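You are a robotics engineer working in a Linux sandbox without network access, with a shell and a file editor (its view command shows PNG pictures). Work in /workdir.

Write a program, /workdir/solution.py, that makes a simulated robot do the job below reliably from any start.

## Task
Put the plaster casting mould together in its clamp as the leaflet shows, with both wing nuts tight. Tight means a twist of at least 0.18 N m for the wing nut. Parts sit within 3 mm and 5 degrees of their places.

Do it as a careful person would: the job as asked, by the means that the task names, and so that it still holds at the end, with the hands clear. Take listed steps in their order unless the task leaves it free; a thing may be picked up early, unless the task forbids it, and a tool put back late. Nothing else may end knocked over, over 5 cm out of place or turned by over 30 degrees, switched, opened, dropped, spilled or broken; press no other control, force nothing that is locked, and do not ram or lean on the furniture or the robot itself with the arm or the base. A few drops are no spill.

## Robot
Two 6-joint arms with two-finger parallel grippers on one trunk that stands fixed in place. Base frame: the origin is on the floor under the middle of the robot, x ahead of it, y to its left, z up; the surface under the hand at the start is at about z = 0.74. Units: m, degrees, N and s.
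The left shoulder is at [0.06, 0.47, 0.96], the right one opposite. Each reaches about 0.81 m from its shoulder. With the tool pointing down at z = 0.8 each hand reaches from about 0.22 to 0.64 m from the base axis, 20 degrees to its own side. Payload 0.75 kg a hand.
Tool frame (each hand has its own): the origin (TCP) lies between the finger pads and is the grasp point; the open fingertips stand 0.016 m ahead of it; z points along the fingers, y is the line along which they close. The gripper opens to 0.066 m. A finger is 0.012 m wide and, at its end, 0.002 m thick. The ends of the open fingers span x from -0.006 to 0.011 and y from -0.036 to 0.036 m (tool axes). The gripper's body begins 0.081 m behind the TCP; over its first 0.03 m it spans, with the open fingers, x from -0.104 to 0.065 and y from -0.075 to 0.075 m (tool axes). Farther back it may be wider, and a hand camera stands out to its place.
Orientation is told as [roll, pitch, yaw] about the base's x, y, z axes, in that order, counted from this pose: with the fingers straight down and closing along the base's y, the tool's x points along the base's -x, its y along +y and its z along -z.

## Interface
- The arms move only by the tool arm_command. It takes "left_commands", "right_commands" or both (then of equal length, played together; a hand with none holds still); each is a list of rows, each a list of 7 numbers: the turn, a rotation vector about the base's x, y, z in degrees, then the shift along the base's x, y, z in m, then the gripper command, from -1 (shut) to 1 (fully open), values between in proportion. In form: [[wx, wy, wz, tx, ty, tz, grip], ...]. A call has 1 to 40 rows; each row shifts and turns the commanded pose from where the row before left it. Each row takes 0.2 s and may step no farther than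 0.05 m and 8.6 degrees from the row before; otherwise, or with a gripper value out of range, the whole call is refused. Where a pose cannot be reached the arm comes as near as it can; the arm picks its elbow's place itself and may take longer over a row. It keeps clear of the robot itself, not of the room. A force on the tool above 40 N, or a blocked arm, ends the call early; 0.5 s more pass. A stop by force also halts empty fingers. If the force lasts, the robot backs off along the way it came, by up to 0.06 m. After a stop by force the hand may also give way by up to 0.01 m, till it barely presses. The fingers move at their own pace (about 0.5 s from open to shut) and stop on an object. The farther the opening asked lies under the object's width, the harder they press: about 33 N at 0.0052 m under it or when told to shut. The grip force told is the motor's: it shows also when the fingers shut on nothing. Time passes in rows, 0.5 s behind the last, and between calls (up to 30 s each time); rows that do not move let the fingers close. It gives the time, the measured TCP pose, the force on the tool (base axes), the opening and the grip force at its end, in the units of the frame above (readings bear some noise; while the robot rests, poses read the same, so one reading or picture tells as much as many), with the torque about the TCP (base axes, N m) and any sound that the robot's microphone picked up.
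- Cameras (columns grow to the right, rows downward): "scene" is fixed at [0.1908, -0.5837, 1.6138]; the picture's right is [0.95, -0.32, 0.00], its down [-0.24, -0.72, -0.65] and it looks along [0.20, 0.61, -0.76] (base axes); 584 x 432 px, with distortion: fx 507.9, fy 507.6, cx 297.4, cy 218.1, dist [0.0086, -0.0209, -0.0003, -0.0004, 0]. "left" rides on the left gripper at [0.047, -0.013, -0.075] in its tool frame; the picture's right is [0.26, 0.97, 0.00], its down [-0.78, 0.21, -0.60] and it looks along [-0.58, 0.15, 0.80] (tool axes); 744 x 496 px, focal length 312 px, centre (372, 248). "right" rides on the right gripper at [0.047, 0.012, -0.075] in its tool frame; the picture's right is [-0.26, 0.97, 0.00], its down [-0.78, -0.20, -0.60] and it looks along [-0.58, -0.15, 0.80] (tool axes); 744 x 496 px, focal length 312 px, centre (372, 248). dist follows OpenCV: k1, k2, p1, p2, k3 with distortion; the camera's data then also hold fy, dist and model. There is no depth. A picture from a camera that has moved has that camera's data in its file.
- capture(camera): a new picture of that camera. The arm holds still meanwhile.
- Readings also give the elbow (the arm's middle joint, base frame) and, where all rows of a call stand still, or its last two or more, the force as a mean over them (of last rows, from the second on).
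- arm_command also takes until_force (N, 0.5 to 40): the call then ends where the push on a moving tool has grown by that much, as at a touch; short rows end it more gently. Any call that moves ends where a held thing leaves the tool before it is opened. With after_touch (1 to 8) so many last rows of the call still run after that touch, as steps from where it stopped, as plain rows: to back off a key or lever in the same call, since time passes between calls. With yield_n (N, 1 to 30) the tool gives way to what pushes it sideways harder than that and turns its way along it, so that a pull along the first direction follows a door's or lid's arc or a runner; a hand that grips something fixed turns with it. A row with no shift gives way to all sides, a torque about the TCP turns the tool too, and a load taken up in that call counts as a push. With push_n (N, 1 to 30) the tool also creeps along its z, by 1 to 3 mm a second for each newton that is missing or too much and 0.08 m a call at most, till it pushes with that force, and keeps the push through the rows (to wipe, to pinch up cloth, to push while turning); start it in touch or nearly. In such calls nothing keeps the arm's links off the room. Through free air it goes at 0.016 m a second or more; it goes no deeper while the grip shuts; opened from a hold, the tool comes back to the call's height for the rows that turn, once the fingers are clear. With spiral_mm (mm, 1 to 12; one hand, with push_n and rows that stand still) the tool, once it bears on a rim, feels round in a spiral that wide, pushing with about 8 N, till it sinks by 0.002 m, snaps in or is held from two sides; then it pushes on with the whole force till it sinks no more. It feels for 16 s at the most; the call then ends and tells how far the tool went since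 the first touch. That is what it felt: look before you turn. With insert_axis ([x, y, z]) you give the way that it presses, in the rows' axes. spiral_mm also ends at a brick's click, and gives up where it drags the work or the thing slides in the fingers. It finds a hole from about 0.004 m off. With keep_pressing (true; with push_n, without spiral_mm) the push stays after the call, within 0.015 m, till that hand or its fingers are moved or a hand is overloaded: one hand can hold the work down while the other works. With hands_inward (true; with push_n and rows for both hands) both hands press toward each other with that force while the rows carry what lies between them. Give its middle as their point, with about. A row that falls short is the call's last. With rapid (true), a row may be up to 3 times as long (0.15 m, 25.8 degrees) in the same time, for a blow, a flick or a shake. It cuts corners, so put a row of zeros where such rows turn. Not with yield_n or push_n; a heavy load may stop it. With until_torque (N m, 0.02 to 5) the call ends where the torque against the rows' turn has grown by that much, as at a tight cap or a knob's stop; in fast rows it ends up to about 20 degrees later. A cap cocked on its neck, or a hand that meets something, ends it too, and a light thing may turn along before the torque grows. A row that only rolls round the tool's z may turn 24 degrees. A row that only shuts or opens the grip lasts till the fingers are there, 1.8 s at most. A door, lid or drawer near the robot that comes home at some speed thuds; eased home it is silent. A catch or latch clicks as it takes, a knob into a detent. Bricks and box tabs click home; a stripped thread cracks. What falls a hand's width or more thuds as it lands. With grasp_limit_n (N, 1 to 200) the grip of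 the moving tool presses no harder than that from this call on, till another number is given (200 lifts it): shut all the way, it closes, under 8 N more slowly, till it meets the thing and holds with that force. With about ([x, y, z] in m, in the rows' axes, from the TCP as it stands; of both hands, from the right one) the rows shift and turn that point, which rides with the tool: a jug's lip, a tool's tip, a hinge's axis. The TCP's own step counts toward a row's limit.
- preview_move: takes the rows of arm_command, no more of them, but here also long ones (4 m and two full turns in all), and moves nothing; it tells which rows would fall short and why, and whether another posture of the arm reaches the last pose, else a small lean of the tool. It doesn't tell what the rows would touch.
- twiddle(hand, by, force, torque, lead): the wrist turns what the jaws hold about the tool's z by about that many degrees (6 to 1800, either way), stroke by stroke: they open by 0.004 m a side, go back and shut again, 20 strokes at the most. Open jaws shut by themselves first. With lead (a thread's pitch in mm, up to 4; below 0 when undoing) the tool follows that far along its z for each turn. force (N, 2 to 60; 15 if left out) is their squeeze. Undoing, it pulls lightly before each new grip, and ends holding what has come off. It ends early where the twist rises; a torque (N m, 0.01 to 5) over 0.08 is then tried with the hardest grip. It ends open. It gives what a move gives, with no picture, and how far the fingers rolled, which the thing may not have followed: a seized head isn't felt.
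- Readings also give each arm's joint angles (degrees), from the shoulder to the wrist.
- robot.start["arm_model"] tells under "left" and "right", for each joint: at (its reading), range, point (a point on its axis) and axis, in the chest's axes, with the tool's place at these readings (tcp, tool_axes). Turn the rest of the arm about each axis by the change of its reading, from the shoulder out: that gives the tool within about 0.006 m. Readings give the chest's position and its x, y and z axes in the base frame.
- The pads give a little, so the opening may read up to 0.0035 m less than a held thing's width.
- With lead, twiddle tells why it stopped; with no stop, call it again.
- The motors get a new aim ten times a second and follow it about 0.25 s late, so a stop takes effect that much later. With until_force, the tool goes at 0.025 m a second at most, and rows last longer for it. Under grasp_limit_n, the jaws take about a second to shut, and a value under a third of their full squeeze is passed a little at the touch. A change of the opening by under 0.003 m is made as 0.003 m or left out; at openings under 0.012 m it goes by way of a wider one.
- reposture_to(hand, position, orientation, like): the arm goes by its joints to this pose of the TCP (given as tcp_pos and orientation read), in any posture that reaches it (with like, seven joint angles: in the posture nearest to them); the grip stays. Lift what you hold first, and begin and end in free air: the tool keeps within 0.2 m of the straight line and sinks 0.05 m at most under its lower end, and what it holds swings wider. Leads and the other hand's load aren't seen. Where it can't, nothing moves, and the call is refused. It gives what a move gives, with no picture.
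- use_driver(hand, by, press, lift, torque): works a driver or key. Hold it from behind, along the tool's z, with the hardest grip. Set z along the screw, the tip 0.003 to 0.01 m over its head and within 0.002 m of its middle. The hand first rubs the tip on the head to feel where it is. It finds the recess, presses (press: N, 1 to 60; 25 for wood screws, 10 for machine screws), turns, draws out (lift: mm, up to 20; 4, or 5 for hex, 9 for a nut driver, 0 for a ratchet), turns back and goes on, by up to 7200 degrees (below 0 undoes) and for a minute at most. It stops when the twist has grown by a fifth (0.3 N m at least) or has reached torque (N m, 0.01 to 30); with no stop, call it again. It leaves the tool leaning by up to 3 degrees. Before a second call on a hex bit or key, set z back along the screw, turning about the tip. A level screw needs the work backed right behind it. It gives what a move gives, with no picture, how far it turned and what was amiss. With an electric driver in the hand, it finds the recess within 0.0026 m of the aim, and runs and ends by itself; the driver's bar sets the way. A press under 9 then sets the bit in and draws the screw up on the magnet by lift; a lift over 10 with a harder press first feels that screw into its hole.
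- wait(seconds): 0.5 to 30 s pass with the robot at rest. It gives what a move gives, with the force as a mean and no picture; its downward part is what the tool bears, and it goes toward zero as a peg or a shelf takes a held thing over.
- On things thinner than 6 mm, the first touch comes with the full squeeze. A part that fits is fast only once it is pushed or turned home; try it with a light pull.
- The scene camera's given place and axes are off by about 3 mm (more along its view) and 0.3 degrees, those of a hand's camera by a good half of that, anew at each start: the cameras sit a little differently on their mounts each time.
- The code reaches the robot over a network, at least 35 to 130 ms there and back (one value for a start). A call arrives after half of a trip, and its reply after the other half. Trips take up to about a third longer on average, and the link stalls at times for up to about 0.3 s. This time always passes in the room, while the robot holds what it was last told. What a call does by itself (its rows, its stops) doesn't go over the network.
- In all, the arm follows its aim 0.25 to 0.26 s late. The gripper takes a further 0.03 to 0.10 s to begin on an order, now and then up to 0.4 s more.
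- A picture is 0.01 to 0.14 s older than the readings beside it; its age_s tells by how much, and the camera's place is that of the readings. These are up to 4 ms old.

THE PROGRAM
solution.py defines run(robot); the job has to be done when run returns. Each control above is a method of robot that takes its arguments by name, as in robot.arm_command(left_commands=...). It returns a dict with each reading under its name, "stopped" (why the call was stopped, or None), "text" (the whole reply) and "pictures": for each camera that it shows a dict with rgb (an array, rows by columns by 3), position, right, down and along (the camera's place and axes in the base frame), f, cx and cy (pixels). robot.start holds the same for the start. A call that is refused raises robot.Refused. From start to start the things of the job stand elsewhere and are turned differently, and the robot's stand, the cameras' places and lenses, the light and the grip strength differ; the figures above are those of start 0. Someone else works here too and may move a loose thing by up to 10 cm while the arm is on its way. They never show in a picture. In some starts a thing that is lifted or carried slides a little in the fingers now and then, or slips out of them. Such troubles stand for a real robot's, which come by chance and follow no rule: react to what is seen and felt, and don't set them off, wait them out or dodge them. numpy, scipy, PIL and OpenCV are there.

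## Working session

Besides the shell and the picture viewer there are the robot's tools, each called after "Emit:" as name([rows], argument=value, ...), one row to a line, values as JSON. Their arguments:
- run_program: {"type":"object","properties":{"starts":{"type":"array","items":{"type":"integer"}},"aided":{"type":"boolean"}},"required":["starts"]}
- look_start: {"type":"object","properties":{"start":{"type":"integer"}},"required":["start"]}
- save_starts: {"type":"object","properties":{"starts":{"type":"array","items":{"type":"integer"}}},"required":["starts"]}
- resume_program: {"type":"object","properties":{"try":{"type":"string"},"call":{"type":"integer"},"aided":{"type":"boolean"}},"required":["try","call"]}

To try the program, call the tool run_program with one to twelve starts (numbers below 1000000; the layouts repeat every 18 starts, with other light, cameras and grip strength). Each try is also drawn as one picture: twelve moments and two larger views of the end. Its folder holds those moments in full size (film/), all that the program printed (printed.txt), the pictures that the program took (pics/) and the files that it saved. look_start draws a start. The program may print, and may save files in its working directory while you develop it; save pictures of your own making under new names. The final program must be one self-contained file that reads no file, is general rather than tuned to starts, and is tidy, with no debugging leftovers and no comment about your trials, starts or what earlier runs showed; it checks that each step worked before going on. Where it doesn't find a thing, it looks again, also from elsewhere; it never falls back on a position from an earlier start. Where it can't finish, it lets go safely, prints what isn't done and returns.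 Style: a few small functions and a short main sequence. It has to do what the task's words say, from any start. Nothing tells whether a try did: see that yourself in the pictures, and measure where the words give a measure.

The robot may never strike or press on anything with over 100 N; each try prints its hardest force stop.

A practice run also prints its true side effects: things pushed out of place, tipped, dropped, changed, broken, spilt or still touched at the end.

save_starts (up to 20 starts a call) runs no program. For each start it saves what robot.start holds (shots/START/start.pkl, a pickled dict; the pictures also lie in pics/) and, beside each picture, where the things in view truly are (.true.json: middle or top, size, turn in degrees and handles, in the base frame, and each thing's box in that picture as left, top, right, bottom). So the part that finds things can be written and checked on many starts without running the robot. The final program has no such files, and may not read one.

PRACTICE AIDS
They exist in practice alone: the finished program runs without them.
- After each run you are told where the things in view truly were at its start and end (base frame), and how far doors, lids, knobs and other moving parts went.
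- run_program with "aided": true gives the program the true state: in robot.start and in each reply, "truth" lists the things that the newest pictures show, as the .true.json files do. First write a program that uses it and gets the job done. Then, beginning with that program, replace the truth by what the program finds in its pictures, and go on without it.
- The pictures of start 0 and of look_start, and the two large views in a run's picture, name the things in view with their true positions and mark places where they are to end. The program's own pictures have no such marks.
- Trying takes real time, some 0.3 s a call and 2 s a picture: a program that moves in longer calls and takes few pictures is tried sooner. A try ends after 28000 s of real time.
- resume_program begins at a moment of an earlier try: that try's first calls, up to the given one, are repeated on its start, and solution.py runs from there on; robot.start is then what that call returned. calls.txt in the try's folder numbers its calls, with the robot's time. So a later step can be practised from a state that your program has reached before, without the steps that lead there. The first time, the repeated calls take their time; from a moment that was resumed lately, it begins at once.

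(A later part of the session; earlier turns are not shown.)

Emit:
run_program(starts=[19,25,21,22,24,32,34,30], aided=true)

```text
start 19: the program ran to its end; ended at 1388 s after 821 calls; force stops 0; side effects: none; picture: runs/025_start19/film.png
truly, at the start (base frame, m): mould foot middle [0.481, 0.252, 0.754], turned 154.0 degrees; mould side middle [0.579, -0.137, 0.775], turned -86.0 degrees; mould side middle [0.432, -0.034, 0.775], turned 154.0 degrees; mould side middle [0.567, -0.354, 0.775], turned 164.0 degrees; mould side middle [0.323, -0.118, 0.775], turned -125.0 degrees; pouring collar middle [0.476, 0.444, 0.751], turned 51.0 degrees; clamp bar middle [0.661, 0.426, 0.746], turned 56.0 degrees; wing nut middle [0.597, -0.271, 0.75], turned 16.0 degrees; wing nut middle [0.445, 0.037, 0.75], turned 45.0 degrees
truly, at the end (base frame, m): mould foot middle [0.585, 0.05, 0.772], turned 90.0 degrees; mould side middle [0.555, 0.05, 0.807], turned -91.0 degrees; mould side middle [0.585, 0.019, 0.807], turned -1.0 degrees; mould side middle [0.586, 0.08, 0.807], turned 179.0 degrees; pouring collar middle [0.586, 0.049, 0.847], turned 179.0 degrees; clamp bar middle [0.586, 0.051, 0.864], turned -90.0 degrees; wing nut middle [0.585, -0.035, 0.88], turned -44.0 degrees; wing nut middle [0.585, 0.135, 0.88], turned -33.0 degrees
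2 1326s] roll 23 T 0.37 w 22.6 lag [-0.2 -0.7 -0.7 -0.2  0.3 -1.2]
[783 1327s] roll 32 T 0.46 w 22.9 lag [-0.2 -0.8 -0.6 -0.3  0.2 -1.4]
[784 1328s] roll 42 T 0.59 w 23.2 lag [-0.2 -0.7 -0.6 -0.2  0.  -1.5]
[786 1329s] look 180 left cl86 le81 fo96 co100 ba76 nu73 nu86 jump [ 1.  -0.3 -0.5 -0.1  0.  -0.3] 0.8s
[786 1329s] REL met -31 gap -0.51 yaw 68 [(124, -90.0, 0), (140, 12.0, 0), (140, -22.0, 0)]
[790 1341s] look 181 right cl77 le81 fo98 co82 ba65 nu81 jump [ 0.   0.  -0.2 -0.1  0.1  0.2] 0.8s
[790 1341s] SPANNER right wing nut right tilt 28 gap 0.14
[793 1346s]   settle 2 calls miss [-0.6  0.3  0.2] max 0.7 q [  39.   54.   39.    2.   58. -147.]
[795 1349s] roll -119 T 0.05 w 21.7 lag [-0.1 -0.7 -1.3  0.1  0.4  0.5]
[796 1350s] roll -109 T 0.06 w 22.0 lag [-0.2 -0.9 -0.7 -0.2 -0.1  0.5]
[797 1350s] roll -99 T 0.20 w 22.6 lag [-0.4 -0.8 -0.9 -0.2  0.2  0.6]
[798 1351s] roll -90 T 0.31 w 23.5 lag [-0.4 -0.8 -1.  -0.1  0.5  1.3]
[799 1352s] roll -79 T 0.37 w 23.5 lag [-0.5 -0.9 -0.6  0.2  0.1  0.7]
[800 1353s] roll -70 T 0.43 w 23.8 lag [-0.5 -0.9 -0.5  0.2  0.1  0.9]
[801 1354s] roll -60 T 0.38 w 24.1 lag [-0.5 -1.2  0.4  0.2 -0.5  0.9]
[802 1355s] roll -50 T 0.52 w 24.1 lag [-0.5 -1.1  0.2  0.2 -0.2  1.2]
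[803 1355s] roll -40 T 0.62 w 24.4 lag [-0.5 -0.9  0.1  0.3  0.1  1.5]
[805 1357s] look 182 right cl80 le81 fo70 co100 ba77 nu83 nu84 jump [ 1.4  0.6 -0.2  0.1  0.   0.1] 0.9s
[805 1357s] REL met -114 gap 0.10 yaw 45 [(124, -90.0, 0), (140, -44.0, 0), (140, -22.0, 0)]
[809 1369s] look 183 left cl83 le81 fo53 co99 ba74 nu82 jump [ 0.4 -0.  -0.2 -0.1  0.  -0. ] 0.7s
[809 1369s] SPANNER left wing nut left tilt 13 gap -0.41
[811 1372s]   settle 1 calls miss [-0.2  0.9  1.1] max 1.0 q [31. 53. 38.  3. 77. 11.]
[813 1374s] roll 19 T 0.02 w 22.0 lag [-0.2 -2.  -0.5  0.1 -0.4 -0.7]
[814 1375s] roll 29 T 0.05 w 22.3 lag [-0.3 -2.  -0.7  0.   0.2 -0.6]
[815 1376s] roll 39 T 0.34 w 22.9 lag [-0.4 -1.9 -0.8 -0.2  0.4 -0.8]
[816 1377s] STOPPED stopped in row 1 (left hand): the held thing left the tool; the commanded pose is now the measured one
[816 1377s] roll 48 T 0.04 w 22.9 lag [0. 0. 0. 0. 0. 0.]
[817 1378s] roll 57 T 0.97 w 23.8 lag [ 0.3 -0.1  0.3 -0.7 -0.3 -2.1]
[820 1380s] look 184 left cl89 le81 fo98 co100 ba78 nu65 nu91 jump [-0.  -0.7 -0.1 -0.2  0.1  0.1] 3.1s
[820 1380s] REL met 24 gap -0.42 yaw 57 [(124, -90.0, 0), (140, -44.0, 0), (140, -33.0, 0)]
The mould is together and both wing nuts are tight.
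[821 1388s] MARK end
[821 1388s] real 1995 cpu 315

start 25: the program ran to its end; ended at 819 s after 422 calls; force stops 0; side effects: none; picture: runs/025_start25/film.png
truly, at the start (base frame, m): mould foot middle [0.38, 0.238, 0.754], turned -66.0 degrees; mould side middle [0.527, -0.052, 0.775], turned -26.0 degrees; mould side middle [0.435, -0.245, 0.775], turned -134.0 degrees; mould side middle [0.541, -0.302, 0.775], turned -113.0 degrees; mould side middle [0.523, -0.153, 0.775], turned 109.0 degrees; pouring collar middle [0.527, 0.418, 0.751], turned -25.0 degrees; clamp bar middle [0.726, 0.434, 0.746], turned 58.0 degrees; wing nut middle [0.314, -0.046, 0.75], turned -65.0 degrees; wing nut middle [0.465, 0.099, 0.75], turned 22.0 degrees
truly, at the end (base frame, m): mould foot middle [0.586, 0.1, 0.772], turned 0.0 degrees; mould side middle [0.586, 0.07, 0.807], turned -1.0 degrees; mould side middle [0.555, 0.099, 0.807], turned -90.0 degrees; mould side middle [0.586, 0.13, 0.807], turned 180.0 degrees; pouring collar middle [0.586, 0.099, 0.847], turned 180.0 degrees; clamp bar middle [0.584, 0.1, 0.864], turned -90.0 degrees; wing nut middle [0.314, -0.046, 0.75], turned -65.0 degrees; wing nut middle [0.585, 0.185, 0.888], turned 14.0 degrees
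tle 1 calls miss [-0.2  1.6  1.6] max 1.8 q [30. 45. 50. -4. 72. 18.]
[385 730s] look 137 left le80 ba62 nu70 nu? jump [ 0.5  0.  -0.3 -0.1 -0.1  0.1] 0.7s
[386 730s] look 138 right le80 co100 ba56 nu63 nu? jump [-0.5  0.2  0.3 -0.1 -0.  -0.1] 0.6s
[386 730s]   held w 16.2 sc 0.6573963165283203 [   6.2   -0.    19.9  -15.6    9.7 -119.3] off [ 0.1 -1.2 14.5] rot [ 0.2 -0.4 -0.1] err [ 0.5 -5.5  0.5]
[387 736s]   settle 1 calls miss [0.8 0.3 0.7] max 0.9 q [29. 45. 51. -4. 72. 18.]
[389 737s] look 139 left le80 ba55 nu70 nu? jump [ 0.4  0.5 -0.2  0.2 -0.   0.1] 0.7s
[390 737s] look 140 right le80 co100 ba59 nu60 nu? jump [-0.6  0.   0.1 -0.  -0.  -0. ] 0.7s
[390 737s]   held w 16.2 sc 0.6525039076805115 [   6.    -0.    20.   -14.5    9.1 -119.4] off [1.6 0.2 8. ] rot [-0.8 -1.3  0. ] err [ 0.9 -6.   0.9]
[392 744s] look 141 left cl86 le80 fo47 ba54 nu68 nu? jump [ 0.3 -0.1 -0.3  0.2  0.1  0.2] 0.8s
[393 744s] look 142 right le80 co100 ba58 nu30 nu? jump [-0.4  0.1 -0.1  0.  -0.  -0.1] 0.7s
[393 744s]   held w 15.8 sc 0.506467878818512 [   5.8   -0.2   20.6  -14.2   10.1 -119.2] off [-1.1  0.7  0.1] rot [-0.4  0.6 -0.2] err [ 0.5 -5.5  0. ]
[396 752s] look 143 left cl69 le80 co52 ba51 nu84 nu? jump [-0.7  0.2  0.2  0.1  0.   0.4] 2.5s
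[397 752s] look 144 right le80 co100 ba61 nu19 nu? jump [-0.3 -0.3  0.8 -0.  -0.  -0.1] 2.1s
[397 752s] PLACED nut off [ 0.1  0.2 -0.3 -0.1 -0.1  1.8] score 0.19 
[397 752s] MARK placed
[400 767s] look 145 scene cl64 le80 fo66 co97 ba78 nu70 nu?  2.6s
[402 772s] look 146 right cl85 le80 fo96 co97 ba84 si89 nu30 nu? jump [ 1.5  0.4 -0.1 -0.2  0.9  0.1] 3.3s
[404 778s] look 147 right cl73 le80 fo97 co93 nu? jump [-0.7 -0.4 -0.  -0.2 -0.  -0.1] 1.3s
[406 782s] look 148 right le80 nu? jump [ 0.3 -0.5 -0.5 -0.  -0.1  0.1] 0.3s
[408 786s] look 149 right le80 nu? jump [-0.2 -0.   0.1 -0.1  0.  -0. ] 0.2s
[411 794s] look 150 left cl80 le80 fo100 co94 ba52 nu? jump [ 1.   0.6  1.6 -0.1 -0.2 -0.2] 1.6s
[413 798s] look 151 left cl51 le80 fo74 co90 ba71 nu92 nu? jump [-0.5 -0.2 -1.1  0.2  0.2  0. ] 1.1s
[415 803s] look 152 left le80 nu? jump [ 0.9 -1.  -0.3 -0.  -0.1  0. ] 0.4s
[417 807s] look 153 left cl82 le80 fo88 ba72 nu78 nu? jump [ 1.2 -0.  -1.  -0.1 -0.   0.1] 0.8s
[419 811s] look 154 left le80 nu? jump [-0.3 -0.4  0.8  0.   0.  -0.1] 0.2s
[421 814s] look 155 left le80 nu? jump [-0.1  0.   0.3  0.  -0.  -0. ] 0.1s
Stopped: the nut was not found. Not done: right wing nut, tightening.
[422 819s] MARK end
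[422 819s] real 1294 cpu 258

start 21: the program ran to its end; ended at 1249 s after 590 calls; force stops 0; side effects: none; picture: runs/025_start21/film.png
truly, at the start (base frame, m): mould foot middle [0.502, 0.153, 0.754], turned -168.0 degrees; mould side middle [0.383, -0.014, 0.775], turned -22.0 degrees; mould side middle [0.393, -0.311, 0.775], turned 148.0 degrees; mould side middle [0.682, -0.22, 0.775], turned 38.0 degrees; mould side middle [0.5, -0.306, 0.775], turned -57.0 degrees; pouring collar middle [0.547, 0.311, 0.751], turned -114.0 degrees; clamp bar middle [0.67, 0.225, 0.746], turned 88.0 degrees; wing nut middle [0.709, -0.348, 0.75], turned 34.0 degrees; wing nut middle [0.609, -0.486, 0.75], turned -32.0 degrees
truly, at the end (base frame, m): mould foot middle [0.536, -0.049, 0.772], turned -180.0 degrees; mould side middle [0.536, -0.08, 0.807], turned 0.0 degrees; mould side middle [0.567, -0.05, 0.807], turned 90.0 degrees; mould side middle [0.506, -0.05, 0.807], turned -90.0 degrees; mould side middle [0.536, -0.02, 0.807], turned -180.0 degrees; pouring collar middle [0.537, -0.051, 0.847], turned -90.0 degrees; clamp bar middle [0.535, -0.05, 0.864], turned -90.0 degrees; wing nut middle [0.535, 0.035, 0.888], turned 41.0 degrees; wing nut middle [0.641, 0.072, 0.747], turned 161.0 degrees
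left cl88 le79 fo95 co99 ba73 nu63 nu74 jump [-0.9  1.1 -0.2  0.  -0.1 -0. ] 0.9s
[555 1159s] PLAN nut at [535.5  37.9 147.9] left t-30 s0 l0 w38 cost 4.4 SPOT margin 5 1.6s
[557 1164s] look 221 left cl76 le79 co98 ba72 nu53 nu78 jump [ 0.3 -0.3 -0.3 -0.   0.1 -0. ] 0.6s
[559 1167s]   settle 2 calls miss [-0.7  0.5 -0.5] max 0.9 q [ 47.  44.  53. -17.  60.  40.]
[560 1167s] look 222 left le79 ba72 nu?47 nu64 jump [-0.   0.3 -0.8 -0.   0.1 -0. ] 1.9s
Trying again, since the nut is not where it was.
[562 1173s] look 223 scene cl81 le79 fo69 co81 ba77 nu58 nu53  0.6s
[562 1173s] PLAN nut at [539.2  36.  147.9] left t-30 s0 l0 w38 cost 4.4 SPOT margin 5 1.5s
[564 1180s] look 224 left cl93 le79 fo43 co60 ba66 nu?32 nu71 jump [-0.7  0.1 -0.5  0.   0.1  0.1] 0.8s
Trying again, since the nut is not where it was.
[566 1185s] look 225 scene cl82 le79 fo71 co79 ba75 nu50 nu57  0.6s
[566 1185s] PLAN nut at [539.6  34.5 147.9] left t-30 s0 l0 w38 cost 4.4 SPOT margin 5 1.5s
[569 1192s] look 226 left cl94 le79 co86 ba77 nu?24 nu83 jump [-0.2  0.2 -0.3 -0.1  0.1 -0.1] 1.1s
Trying again, since the nut is not where it was.
[571 1198s] look 227 scene cl81 le79 fo71 co80 ba76 nu60 nu56  0.6s
[571 1198s] PLAN nut at [538.   34.  147.9] right t-35 s0 l0 w19 cost 4.5 seat margin 5 0.5s
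[574 1204s] look 228 right le79 co100 ba81 nu?44 nu90 jump [ 0.1  0.8  0.7 -0.1  0.1  0. ] 1.5s
Trying again, since the nut is not where it was.
[576 1210s] look 229 scene cl84 le79 fo71 co81 ba76 nu57 nu58  0.7s
[576 1210s] PLAN nut at [538.2  35.1 147.9] left t-25 s0 l0 w38 cost 4.1 SPOT margin 5 1.6s
[579 1218s] look 230 left cl88 le79 co98 ba64 nu?37 nu90 jump [-0.2 -0.3  0.3 -0.1 -0.  -0. ] 0.8s
Trying again, since the nut is not where it was.
[581 1223s] look 231 scene cl83 le79 fo70 co80 ba76 nu64 nu59  0.7s
[581 1223s] PLAN nut at [537.6  35.2 147.9] left t-25 s0 l0 w38 cost 4.1 SPOT margin 5 1.5s
[584 1231s] look 232 left cl81 le79 co100 ba65 nu?29 nu87 jump [-0.3  0.1 -0.3 -0.1  0.1 -0. ] 0.8s
Trying again, since the nut is not where it was.
[586 1236s] look 233 scene cl85 le79 fo71 co82 ba75 nu56 nu56  0.7s
[586 1236s] PLAN nut at [537.4  35.6 147.9] left t-25 s0 l0 w38 cost 4.0 SPOT margin 5 1.5s
[589 1243s] look 234 left cl84 le79 co100 ba68 nu?25 nu87 jump [-0.4  0.1 -0.4 -0.  -0.  -0. ] 0.9s
Trying again, since the nut is not where it was.
Stopped: the right wing nut could not be put in place. Not done: right wing nut, tightening.
[590 1248s] MARK end
[590 1248s] real 2044 cpu 485

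start 22: the program ran to its end; ended at 476 s after 217 calls; force stops 0; side effects: none; picture: runs/025_start22/film.png
truly, at the start (base frame, m): mould foot middle [0.351, 0.371, 0.754], turned -149.0 degrees; mould side middle [0.571, -0.103, 0.775], turned 55.0 degrees; mould side middle [0.397, 0.222, 0.775], turned -6.0 degrees; mould side middle [0.486, 0.025, 0.775], turned 168.0 degrees; mould side middle [0.385, -0.091, 0.775], turned 62.0 degrees; pouring collar middle [0.39, 0.63, 0.751], turned -61.0 degrees; clamp bar middle [0.683, 0.358, 0.746], turned 83.0 degrees; wing nut middle [0.692, 0.111, 0.75], turned 162.0 degrees; wing nut middle [0.405, 0.107, 0.75], turned 135.0 degrees
truly, at the end (base frame, m): mould foot middle [0.535, 0.25, 0.772], turned 180.0 degrees; mould side middle [0.536, 0.22, 0.807], turned 0.0 degrees; mould side middle [0.535, 0.28, 0.807], turned -180.0 degrees; mould side middle [0.566, 0.251, 0.807], turned 90.0 degrees; mould side middle [0.356, -0.145, 0.755], turned 1.0 degrees; pouring collar middle [0.39, 0.63, 0.751], turned -61.0 degrees; clamp bar middle [0.683, 0.358, 0.746], turned 83.0 degrees; wing nut middle [0.319, 0.002, 0.75], turned -148.0 degrees; wing nut middle [0.405, 0.107, 0.75], turned 135.0 degrees
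798 [  -2.4   32.9   76.     8.7    5.6 -179.3] off [-1.5 -6.1 14.4] rot [-0.7  0.5 -0.9] err [0.3 4.3 0.4]
[180 368s]   settle 1 calls miss [-0.6 -0.2 -1.5] max 1.0 q [30. 52. 46. -3. 88. 29.]
[182 370s] look 65 left cl84 le79 fo65 si67 si? si92 jump [-0.1 -0.3 -0.1 -0.1  0.1  0. ] 0.7s
[183 370s] look 66 right cl82 le79 fo89 co95 si92 si? si97 jump [-0.2  0.1  0.3 -0.  -0.   0. ] 0.7s
[183 370s]   held w 15.4 sc 0.9153404831886292 [  -1.8   32.7   76.3    7.8    6.  -179.4] off [-0.5 -4.   6.3] rot [-0.6 -0.   0.1] err [0.1 4.2 0.2]
[185 374s] look 67 left cl79 le79 fo51 si62 si? si95 jump [-0.2  0.   0.2  0.   0.  -0. ] 0.7s
[186 374s] look 68 right cl78 le79 fo89 co90 si75 si? si97 si91 jump [-0.2 -0.   0.4 -0.  -0.   0. ] 0.8s
[186 374s]   held w 15.4 sc 0.6968499422073364 [  -1.5   32.8   76.2    7.4    5.9 -179.4] off [1.1 1.6 0.2] rot [-0.1  0.1 -0.2] err [-0.   4.1  0.2]
[189 382s] look 69 left cl73 le79 fo63 ba85 si95 si? si93 si86 jump [-0.1 -0.1  0.  -0.   0.1  0. ] 0.8s
[190 382s] look 70 right cl82 le79 fo89 co82 si95 si? si94 jump [-0.7 -0.8  0.8 -0.1 -0.   0.1] 0.7s
[190 382s] PLACED side off [-0.5 -0.9 -0.  -0.  -0.  -0.2] score 0.95 
[190 382s] MARK placed
[193 394s] look 71 scene cl78 le79 fo73 co76 ba90 si95 si?24 si100 si92 nu?9 nu?30  6.4s
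[195 404s] look 72 right cl93 le79 fo92 ba97 si97 si?0 si98 si96 nu58 nu80 jump [-0.7 -1.1  1.  -0.1 -0.3  0.1] 3.5s
[197 409s] look 73 right cl82 le79 fo97 ba97 si90 si?0 si87 nu84 jump [ 0.1 -1.2 -0.   0.  -0.1 -0.1] 6.4s
[199 418s] look 74 right cl73 le79 si? jump [-0.8 -0.9  0.2  0.1 -0.1 -0. ] 3.5s
[201 425s] look 75 right le79 si?0 jump [ 0.1 -0.2 -0.5 -0.   0.   0.1] 4.9s
[203 433s] look 76 right le79 si? jump [-0.   0.1  0.1 -0.  -0.   0.1] 2.7s
[206 443s] look 77 left cl93 le79 fo75 ba90 si84 si?0 si93 si91 nu93 nu53 jump [-0.   0.   0.4  0.2  0.2  0. ] 3.6s
[208 450s] look 78 left cl96 le79 fo56 ba98 si76 si? si97 jump [-1.7  0.3 -0.4 -0.   0.  -0.1] 1.1s
[210 455s] look 79 left cl87 le79 fo78 co99 ba88 si? si91 si93 nu94 jump [ 2.2 -0.5 -0.5 -0.   0.   0. ] 2.5s
[212 461s] look 80 left cl93 le79 fo37 ba92 si97 si? si99 si74 jump [-1.5  0.1 -0.1  0.   0.   0.1] 1.3s
[214 466s] look 81 left cl67 le79 fo92 co94 si? jump [ 1.3  0.4  0.8  0.2  0.1 -0.1] 0.5s
[216 470s] look 82 left le79 ba92 si? jump [-1.6  0.2 -0.4 -0.   0.1  0.1] 0.3s
Stopped: the side was not found. Not done: front side, collar, bar, left wing nut, right wing nut, tightening.
[217 476s] MARK end
[217 476s] real 753 cpu 143

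start 24: the program ran to its end; ended at 1209 s after 689 calls; force stops 0; side effects: none; picture: runs/025_start24/film.png
truly, at the start (base frame, m): mould foot middle [0.338, 0.238, 0.754], turned 84.0 degrees; mould side middle [0.517, -0.194, 0.775], turned 62.0 degrees; mould side middle [0.576, -0.311, 0.775], turned 154.0 degrees; mould side middle [0.667, -0.062, 0.775], turned -100.0 degrees; mould side middle [0.334, -0.271, 0.775], turned -12.0 degrees; pouring collar middle [0.443, 0.43, 0.751], turned 149.0 degrees; clamp bar middle [0.659, 0.129, 0.746], turned 91.0 degrees; wing nut middle [0.396, -0.153, 0.75], turned -3.0 degrees; wing nut middle [0.316, -0.057, 0.75], turned -174.0 degrees
truly, at the end (base frame, m): mould foot middle [0.485, 0.001, 0.772], turned 0.0 degrees; mould side middle [0.486, -0.03, 0.807], turned 0.0 degrees; mould side middle [0.456, 0.001, 0.807], turned -90.0 degrees; mould side middle [0.486, 0.031, 0.807], turned 180.0 degrees; pouring collar middle [0.485, 0.0, 0.847], turned 0.0 degrees; clamp bar middle [0.484, 0.001, 0.864], turned 90.0 degrees; wing nut middle [0.485, -0.085, 0.88], turned -130.0 degrees; wing nut middle [0.485, 0.085, 0.88], turned -151.0 degrees
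] roll 56 T 0.24 w 22.7 lag [ 0.1 -0.3 -1.7 -0.2  0.5 -0.6]
[644 1147s] roll 66 T 0.22 w 22.7 lag [ 0.1 -0.3 -1.7 -0.1  0.5 -0.7]
[645 1148s] roll 76 T 0.23 w 23.0 lag [ 0.1 -0.3 -1.7 -0.1  0.3 -0.8]
[646 1148s] roll 86 T 0.25 w 23.2 lag [ 0.1 -0.2 -1.8 -0.1  0.3 -0.9]
[647 1149s] roll 96 T 0.33 w 23.2 lag [ 0.1 -0.1 -2.2 -0.1  0.5 -0.8]
[648 1150s] roll 106 T 0.30 w 23.2 lag [ 0.1 -0.  -2.1 -0.1  0.4 -0.9]
[649 1151s] roll 116 T 0.39 w 23.2 lag [ 0.1 -0.1 -2.  -0.2  0.2 -0.6]
[650 1151s] roll 126 T 0.42 w 23.2 lag [ 0.2 -0.1 -2.  -0.2  0.  -0.7]
[651 1152s] roll 136 T 0.42 w 23.5 lag [ 0.2 -0.1 -2.  -0.2 -0.  -1.1]
[652 1154s] roll 146 T 0.41 w 23.8 lag [ 0.2 -0.  -2.1 -0.1 -0.1 -0.7]
[653 1154s] roll 156 T 0.57 w 23.8 lag [ 0.3 -0.  -2.1 -0.2 -0.1 -1.2]
[655 1156s] look 179 left cl77 le69 fo30 co97 ba40 nu84 jump [-1.1 -1.  -0.6 -0.1  0.2  0.2] 0.8s
[655 1156s] REL met -28 gap 0.05 yaw 123 [(124, 90.0, 0), (140, -123.0, 0), (140, -147.0, 0)]
[659 1167s] look 180 right cl88 le69 fo56 co99 ba94 nu83 jump [ 0.1  0.4  0.1 -0.1  0.2  0.1] 0.8s
[659 1167s] SPANNER right wing nut right tilt 4 gap -0.21
[664 1173s]   settle 4 calls miss [ 0.6 -0.2  2.6] max 1.1 q [ 44.  48.  47.  -4.  81. -17.]
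[666 1175s] roll 14 T 0.05 w 21.9 lag [-0.  -1.2 -2.  -0.1  1.   0.6]
[667 1176s] roll 24 T 0.08 w 22.1 lag [ 0.1 -1.2 -2.  -0.   0.9  0.6]
[668 1177s] roll 34 T 0.44 w 23.8 lag [ 0.2 -1.2 -2.   0.3  0.6  1.2]
[669 1178s] roll 43 T 0.89 w 25.1 lag [ 0.2 -1.1 -2.1  0.2  0.7  1.8]
[671 1179s] look 181 right cl63 le69 fo39 co64 ba49 nu89 jump [ 0.3  0.3 -0.4  0.  -0.  -0.1] 0.8s
[671 1179s] REL met 20 gap -0.21 yaw 140 [(124, 90.0, 0), (140, -130.0, 0), (140, -147.0, 0)]
[675 1190s] look 182 left cl98 le69 fo68 co97 ba89 nu90 jump [ 0.7  0.3  0.1  0.  -0.1 -0.1] 0.8s
[675 1190s] SPANNER left wing nut left tilt 4 gap 0.37
[681 1197s]   settle 5 calls miss [ 0.   0.9 -0.8] max 0.9 q [42. 48. 46. -0. 83. 76.]
[683 1199s] roll -45 T 0.04 w 21.9 lag [-0.  -0.1 -1.8  0.1  0.5 -0.4]
[684 1200s] roll -34 T 0.04 w 21.9 lag [-0.  -0.3 -1.6  0.1  0.1 -0.4]
[685 1201s] roll -25 T 0.47 w 24.0 lag [-0.  -0.2 -1.8  0.1  0.6 -0.8]
[686 1202s] roll -17 T 1.39 w 27.3 lag [ 0.  -0.2 -1.8 -0.1  0.6 -3.1]
[688 1203s] look 183 left cl90 le69 fo56 co76 ba66 nu89 jump [-0.3 -0.2 -0.4 -0.   0.1 -0.1] 0.7s
[688 1203s] REL met -39 gap 0.16 yaw 119 [(124, 90.0, 0), (140, -130.0, 0), (140, -151.0, 0)]
The mould is together and both wing nuts are tight.
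[689 1209s] MARK end
[689 1209s] real 1797 cpu 321

start 32: the program ran to its end; ended at 1194 s after 733 calls; force stops 0; side effects: none; picture: runs/025_start32/film.png
truly, at the start (base frame, m): mould foot middle [0.411, 0.392, 0.754], turned -135.0 degrees; mould side middle [0.496, -0.164, 0.775], turned 57.0 degrees; mould side middle [0.43, -0.301, 0.775], turned -48.0 degrees; mould side middle [0.515, -0.053, 0.775], turned -159.0 degrees; mould side middle [0.655, 0.121, 0.775], turned -115.0 degrees; pouring collar middle [0.43, 0.602, 0.751], turned -14.0 degrees; clamp bar middle [0.653, 0.438, 0.746], turned 151.0 degrees; wing nut middle [0.354, 0.063, 0.75], turned -32.0 degrees; wing nut middle [0.303, 0.22, 0.75], turned -64.0 degrees
truly, at the end (base frame, m): mould foot middle [0.485, 0.15, 0.772], turned -180.0 degrees; mould side middle [0.485, 0.18, 0.807], turned 180.0 degrees; mould side middle [0.486, 0.119, 0.807], turned 0.0 degrees; mould side middle [0.456, 0.15, 0.807], turned -90.0 degrees; pouring collar middle [0.486, 0.149, 0.847], turned 180.0 degrees; clamp bar middle [0.486, 0.149, 0.864], turned 90.0 degrees; wing nut middle [0.485, 0.235, 0.88], turned 97.0 degrees; wing nut middle [0.485, 0.065, 0.88], turned 87.0 degrees
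g [ 0.2 -0.2  1.8 -1.6 -1.7  0. ]
[693 1141s] roll 40 T 0.07 w 20.8 lag [ 0.2 -0.9  3.  -1.5 -2.6  0.1]
[694 1142s] roll 50 T 0.04 w 20.6 lag [ 0.1 -1.2  3.7 -1.8 -3.  -0. ]
[695 1143s] roll 60 T 0.08 w 20.6 lag [-0.  -2.   5.3 -1.8 -4.1 -0.3]
[696 1144s] roll 70 T 0.11 w 20.4 lag [-0.2 -3.   7.4 -1.9 -5.3 -0.3]
[697 1144s] roll 80 T 0.09 w 20.4 lag [-0.4 -2.9  7.1 -2.  -5.2 -0.3]
[698 1145s] roll 90 T 0.10 w 20.4 lag [0. 0. 0. 0. 0. 0.]
[699 1146s] roll 100 T 0.10 w 20.4 lag [-0.1  0.6 -1.1 -0.   0.7 -0.3]
[700 1147s] roll 110 T 0.03 w 22.4 lag [ 0.5 -0.1 -0.   0.   0.4  0.3]
[701 1148s] roll 120 T 0.09 w 22.6 lag [ 0.4  0.8 -2.  -0.3  1.6 -0.1]
[702 1149s] roll 130 T 0.06 w 22.6 lag [ 0.4  0.5 -1.4 -0.4  1.2 -0.2]
[703 1150s] roll 140 T 0.12 w 22.6 lag [ 0.4  0.9 -2.1 -0.7  1.5 -0.2]
[704 1150s] roll 150 T 0.05 w 23.2 lag [ 1.4  0.4 -1.3 -0.6  0.9 -0. ]
[705 1151s] roll 160 T 0.07 w 23.2 lag [ 1.5  0.4 -1.2 -0.7  0.7  0.2]
[708 1153s] look 178 left cl65 le70 co98 ba56 nu72 jump [0.1 0.4 0.7 0.  0.1 0. ] 2.2s
[708 1153s] REL met -95 gap -1.17 yaw 177 [(124, 90.0, 0), (140, 99.0, 0), (140, 87.0, 0)]
[713 1162s]   settle 4 calls miss [ 0.5 -0.6 -0.7] max 0.8 q [ 44.  56.  32.  -1.  91. 126.]
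[715 1164s] roll -101 T 0.02 w 22.2 lag [-0.2 -1.9 -0.8 -0.   0.2 -0.6]
[716 1165s] roll -91 T 0.01 w 22.2 lag [-0.2 -2.  -0.5  0.  -0.2 -0.5]
[717 1166s] roll -81 T 0.08 w 22.6 lag [-0.  -1.9 -0.5  0.2  0.  -0.5]
[718 1167s] roll -72 T 0.79 w 25.6 lag [ 0.3 -2.  -0.1 -0.1 -0.4 -1.6]
[720 1169s] look 179 left cl94 le70 fo91 co100 ba75 nu91 jump [ 0.8 -0.9  0.1  0.  -0.1  0.1] 2.4s
[720 1169s] REL met -95 gap -0.34 yaw 177 [(124, 90.0, 0), (140, 99.0, 0), (140, 87.0, 0)]
[723 1177s] look 180 left cl92 le70 fo54 co98 ba78 nu91 jump [-0.5  0.7  1.  -0.1 -0.1  0. ] 0.8s
[723 1177s] SPANNER left wing nut left tilt 4 gap 0.08
[725 1180s]   settle 1 calls miss [-0.1 -0.3 -1.7] max 0.7 q [ 29.  29.  80.  -1.  70. 124.]
[727 1182s] roll -98 T 0.03 w 21.6 lag [-0.1 -0.6  0.  -0.1 -0.3 -0.2]
[728 1183s] roll -87 T 0.01 w 21.6 lag [-0.1 -0.6  0.  -0.2 -0.3  0.1]
[729 1184s] roll -78 T 0.11 w 22.0 lag [-0.  -0.6 -0.  -0.  -0.1 -0.2]
[730 1185s] roll -69 T 0.65 w 25.4 lag [ 0.1 -0.7 -0.1 -0.  -0.1 -1.6]
[732 1186s] look 181 left cl100 le70 co99 ba96 nu88 jump [-0.9 -1.5 -1.4 -0.4 -0.  -0. ] 1.7s
[732 1186s] REL met -92 gap 0.01 yaw 7 [(124, 90.0, 0), (140, 97.0, 0), (140, 87.0, 0)]
The mould is together and both wing nuts are tight.
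[733 1194s] MARK end
[733 1194s] real 1717 cpu 281

start 34: the program ran to its end; ended at 762 s after 374 calls; force stops 0; side effects: none; picture: runs/025_start34/film.png
truly, at the start (base frame, m): mould foot middle [0.343, 0.307, 0.754], turned 65.0 degrees; mould side middle [0.304, -0.208, 0.775], turned 132.0 degrees; mould side middle [0.311, 0.04, 0.775], turned 118.0 degrees; mould side middle [0.727, -0.149, 0.775], turned -172.0 degrees; mould side middle [0.477, -0.181, 0.775], turned 112.0 degrees; pouring collar middle [0.381, 0.533, 0.751], turned 33.0 degrees; clamp bar middle [0.559, 0.402, 0.746], turned 118.0 degrees; wing nut middle [0.469, -0.021, 0.75], turned -30.0 degrees; wing nut middle [0.609, -0.045, 0.75], turned -173.0 degrees
truly, at the end (base frame, m): mould foot middle [0.486, 0.149, 0.772], turned 90.0 degrees; mould side middle [0.486, 0.18, 0.807], turned 180.0 degrees; mould side middle [0.456, 0.149, 0.807], turned -90.0 degrees; mould side middle [0.486, 0.119, 0.807], turned 0.0 degrees; pouring collar middle [0.487, 0.149, 0.847], turned -90.0 degrees; clamp bar middle [0.485, 0.149, 0.864], turned 90.0 degrees; wing nut middle [0.485, 0.235, 0.888], turned 76.0 degrees; wing nut middle [0.49, 0.084, 0.88], turned -123.0 degrees
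1.   0.5  0.8 -0.1 -0.2 -0.1] 0.7s
[335 655s] look 130 left le80 co95 ba68 nu9 nu77 jump [-0.1 -0.7 -0.8  0.2  0.1 -0. ] 0.7s
[335 655s]   held w 3.0 sc 0.27763087674975395 [  9.8  -0.5  17.9 -18.1  30.9 -62.1] off [2.7 5.1 8.6] rot [ 1.2 -2.  -1.4] err [-5.3 -7.4  6.5]
[337 663s] look 131 right cl79 le80 co98 ba43 nu53 jump [ 0.7  0.8  0.7  0.  -0.1 -0.1] 0.9s
[338 663s] look 132 left le80 co95 ba69 nu7 nu81 jump [-0.2 -0.4 -0.5  0.1  0.1 -0. ] 0.8s
[338 663s]   held w 2.7 sc 0.29565126076340675 [  9.6   0.1  17.8 -19.6  29.2 -61. ] off [-1.7  3.5 11.2] rot [ 2.3  1.3 -0.3] err [-5.1 -8.2  7.2]
[339 677s] STOPPED stopped in row 2 (right hand): it sank and bears again, or is held from two sides; the commanded pose is now the measured one
[340 677s] look 133 right cl78 le80 co86 ba54 nu46 jump [ 0.6  1.   0.9  0.2 -0.1 -0.1] 0.8s
[341 677s] look 134 left le80 co78 ba68 nu5 nu77 jump [ 0.2 -0.7 -1.   0.4 -0.2  0.2] 0.6s
[341 677s]   held w 2.7 sc 0.2562874611467123 [  9.6   0.1  17.8 -19.6  29.2 -61. ] off [-1.5  9.9  1. ] rot [ 3.9  0.3 -0.1] err [-5.1 -8.1  7. ]
[344 685s] look 135 right cl82 le80 fo68 co100 ba62 nu27 jump [ 0.1  0.7  1.   0.2 -0.  -0. ] 2.6s
[345 685s] look 136 left le80 co70 ba65 nu0 nu79 jump [ 0.1  0.4  0.3  0.   0.  -0. ] 1.6s
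[345 685s] PLACED nut off [  -0.   -0.    0.    0.   -0. -120.] score 0.00 UNSEATED
[345 685s] MARK placed
[349 699s] look 137 scene cl88 le80 fo70 co96 ba74 nu?35 nu56  1.8s
[351 704s] look 138 left cl65 le80 fo76 co99 ba74 nu?31 nu91 jump [ 2.7  0.2  0.1  0.1 -0.1 -0.1] 2.3s
[354 713s] look 139 right le80 nu? jump [ 0.6 -0.1  0.5 -0.1 -0.1 -0.1] 0.2s
[356 716s] look 140 right cl81 le80 fo92 nu? jump [ 0.   0.4  0.4  0.1  0.  -0. ] 0.5s
[358 720s] look 141 right le80 nu? jump [ 0.5  0.1  0.6 -0.  -0.1  0. ] 0.9s
[360 724s] look 142 right le80 nu? jump [ 0.1  0.2  0.5  0.  -0.  -0. ] 0.1s
[363 732s] look 143 left cl89 le80 fo96 co87 ba83 nu?37 nu85 jump [-0.1 -0.1  0.4 -0.1 -0.1 -0. ] 1.9s
[365 737s] look 144 left le80 co100 nu?44 jump [-0.6  0.5  0.4 -0.1  0.1  0.1] 3.2s
[367 744s] look 145 left cl83 le80 ba85 nu? nu88 jump [ 0.8 -0.8 -0.5 -0.1  0.   0.2] 1.9s
[369 749s] look 146 left cl65 le80 fo41 nu? jump [ 0.3  1.9 -0.7 -0.1 -0.1  0.1] 0.5s
[371 753s] look 147 left le80 nu? jump [ 0.1 -0.8  0.4 -0.1 -0.  -0.1] 0.2s
[373 757s] look 148 left le80 nu? jump [-0.1  0.4  0.2 -0.  -0.1  0. ] 0.1s
Stopped: the nut was not found. Not done: right wing nut, tightening.
[374 762s] MARK end
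[374 762s] real 1262 cpu 251

start 30: the program ran to its end; ended at 1266 s after 745 calls; force stops 1, the hardest at 40 N; side effects: none; picture: runs/025_start30/film.png
truly, at the start (base frame, m): mould foot middle [0.393, 0.135, 0.754], turned -93.0 degrees; mould side middle [0.402, -0.267, 0.775], turned -141.0 degrees; mould side middle [0.329, -0.181, 0.775], turned 179.0 degrees; mould side middle [0.509, -0.277, 0.775], turned -68.0 degrees; mould side middle [0.72, -0.341, 0.775], turned -98.0 degrees; pouring collar middle [0.35, 0.292, 0.751], turned 39.0 degrees; clamp bar middle [0.613, 0.225, 0.746], turned -77.0 degrees; wing nut middle [0.444, -0.403, 0.75], turned 63.0 degrees; wing nut middle [0.42, 0.024, 0.75], turned -5.0 degrees
truly, at the end (base frame, m): mould foot middle [0.535, -0.05, 0.772], turned 180.0 degrees; mould side middle [0.536, -0.081, 0.807], turned 0.0 degrees; mould side middle [0.536, -0.02, 0.807], turned 180.0 degrees; mould side middle [0.506, -0.05, 0.807], turned -90.0 degrees; pouring collar middle [0.536, -0.051, 0.847], turned 179.0 degrees; clamp bar middle [0.536, -0.049, 0.864], turned -90.0 degrees; wing nut middle [0.535, -0.135, 0.88], turned 24.0 degrees; wing nut middle [0.535, 0.035, 0.88], turned -45.0 degrees
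ettle 5 calls miss [ 0.6 -1.   0.7] max 1.2 q [42. 55. 35.  1. 72. 59.]
[706 1205s] roll -31 T 0.08 w 22.1 lag [ 0.1 -0.4 -1.7  0.1  0.1 -0.6]
[707 1206s] roll -21 T 0.10 w 22.1 lag [ 0.1 -0.4 -2.1 -0.   0.8 -0.4]
[708 1206s] roll -11 T 0.06 w 22.1 lag [ 0.1 -0.6 -1.  -0.1 -0.1 -0.4]
[709 1207s] roll -2 T 0.37 w 23.4 lag [ 0.1 -0.9 -0.5 -0.1 -0.2 -1.2]
[710 1208s] roll 8 T 0.44 w 23.7 lag [ 0.1 -1.  -0.3 -0.1 -0.3 -1.4]
[711 1209s] roll 18 T 0.42 w 23.9 lag [ 0.1 -0.9 -0.5 -0.1 -0.1 -1.5]
[712 1209s] roll 28 T 0.51 w 23.9 lag [ 0.  -0.7 -1.  -0.2  0.3 -1.2]
[713 1210s] roll 38 T 0.54 w 24.4 lag [ 0.  -0.4 -1.5 -0.2  0.5 -1.4]
[714 1212s] roll 48 T 0.54 w 25.0 lag [-0.  -0.6 -1.1 -0.2  0.2 -0.9]
[715 1212s] roll 58 T 0.63 w 25.2 lag [-0.1 -0.5 -1.3 -0.1  0.2 -1.6]
[717 1214s] look 178 left cl89 le79 fo97 co96 ba79 nu84 nu83 jump [ 0.9 -1.5 -0.  -0.3 -0.  -0.4] 2.4s
[717 1214s] REL met -26 gap -0.23 yaw 49 [(124, -90.0, 0), (140, 26.0, 0), (140, -41.0, 0)]
[721 1227s] look 179 right cl87 le79 fo66 co100 ba82 nu81 jump [-0.2  0.2  0.3  0.1  0.2  0.3] 0.7s
[721 1227s] SPANNER right wing nut right tilt 4 gap -0.28
[724 1230s]   settle 2 calls miss [ 0.6  0.3 -0.4] max 0.7 q [36. 47. 48. -1. 78. 15.]
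[726 1233s] roll 41 T 0.04 w 21.6 lag [-0.1 -0.9 -0.9 -0.4  0.3 -0.3]
[727 1233s] roll 51 T 0.05 w 21.6 lag [-0.1 -0.9 -0.7 -0.6  0.4 -0.1]
[728 1234s] roll 61 T 0.10 w 21.8 lag [-0.  -0.9 -0.8 -0.3  0.5 -0.2]
[729 1235s] roll 69 T 1.08 w 25.2 lag [-0.  -0.9 -0.8 -0.2  0.7  1.7]
[731 1236s] look 180 right cl84 le79 co78 ba82 nu88 jump [-0.   0.  -0.4 -0.1 -0.  -0.1] 1.7s
[731 1236s] REL met 46 gap -0.30 yaw 114 [(124, -90.0, 0), (140, 24.0, 0), (140, -41.0, 0)]
[735 1249s] look 181 left cl86 le79 fo82 co100 ba75 nu79 jump [ 1.4 -0.1  0.5 -0.1 -0.3 -0. ] 0.7s
[735 1249s] SPANNER left wing nut left tilt 16 gap -0.29
[737 1252s]   settle 1 calls miss [-0.7 -0.9  1.6] max 1.3 q [42. 56. 33.  1. 74.  0.]
[739 1254s] roll 29 T 0.07 w 22.1 lag [-0.1 -1.9 -0.8  0.1 -0.2 -0.4]
[740 1255s] roll 39 T 0.12 w 22.4 lag [-0.2 -1.7 -1.5 -0.1  0.7 -0.3]
[741 1256s] roll 48 T 0.12 w 22.4 lag [-0.4 -1.5 -1.4 -0.2  0.6 -0.5]
[742 1256s] roll 57 T 0.73 w 24.2 lag [-0.3 -1.5 -1.6 -0.5  0.5 -1.6]
[744 1258s] look 182 left cl92 le79 fo97 co99 ba79 nu79 nu81 jump [-0.2 -0.5  0.   0.   0.1 -0.3] 2.3s
[744 1258s] REL met 34 gap -0.23 yaw 45 [(124, -90.0, 0), (140, 24.0, 0), (140, -45.0, 0)]
The mould is together and both wing nuts are tight.
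[745 1266s] MARK end
[745 1266s] real 1881 cpu 317
```

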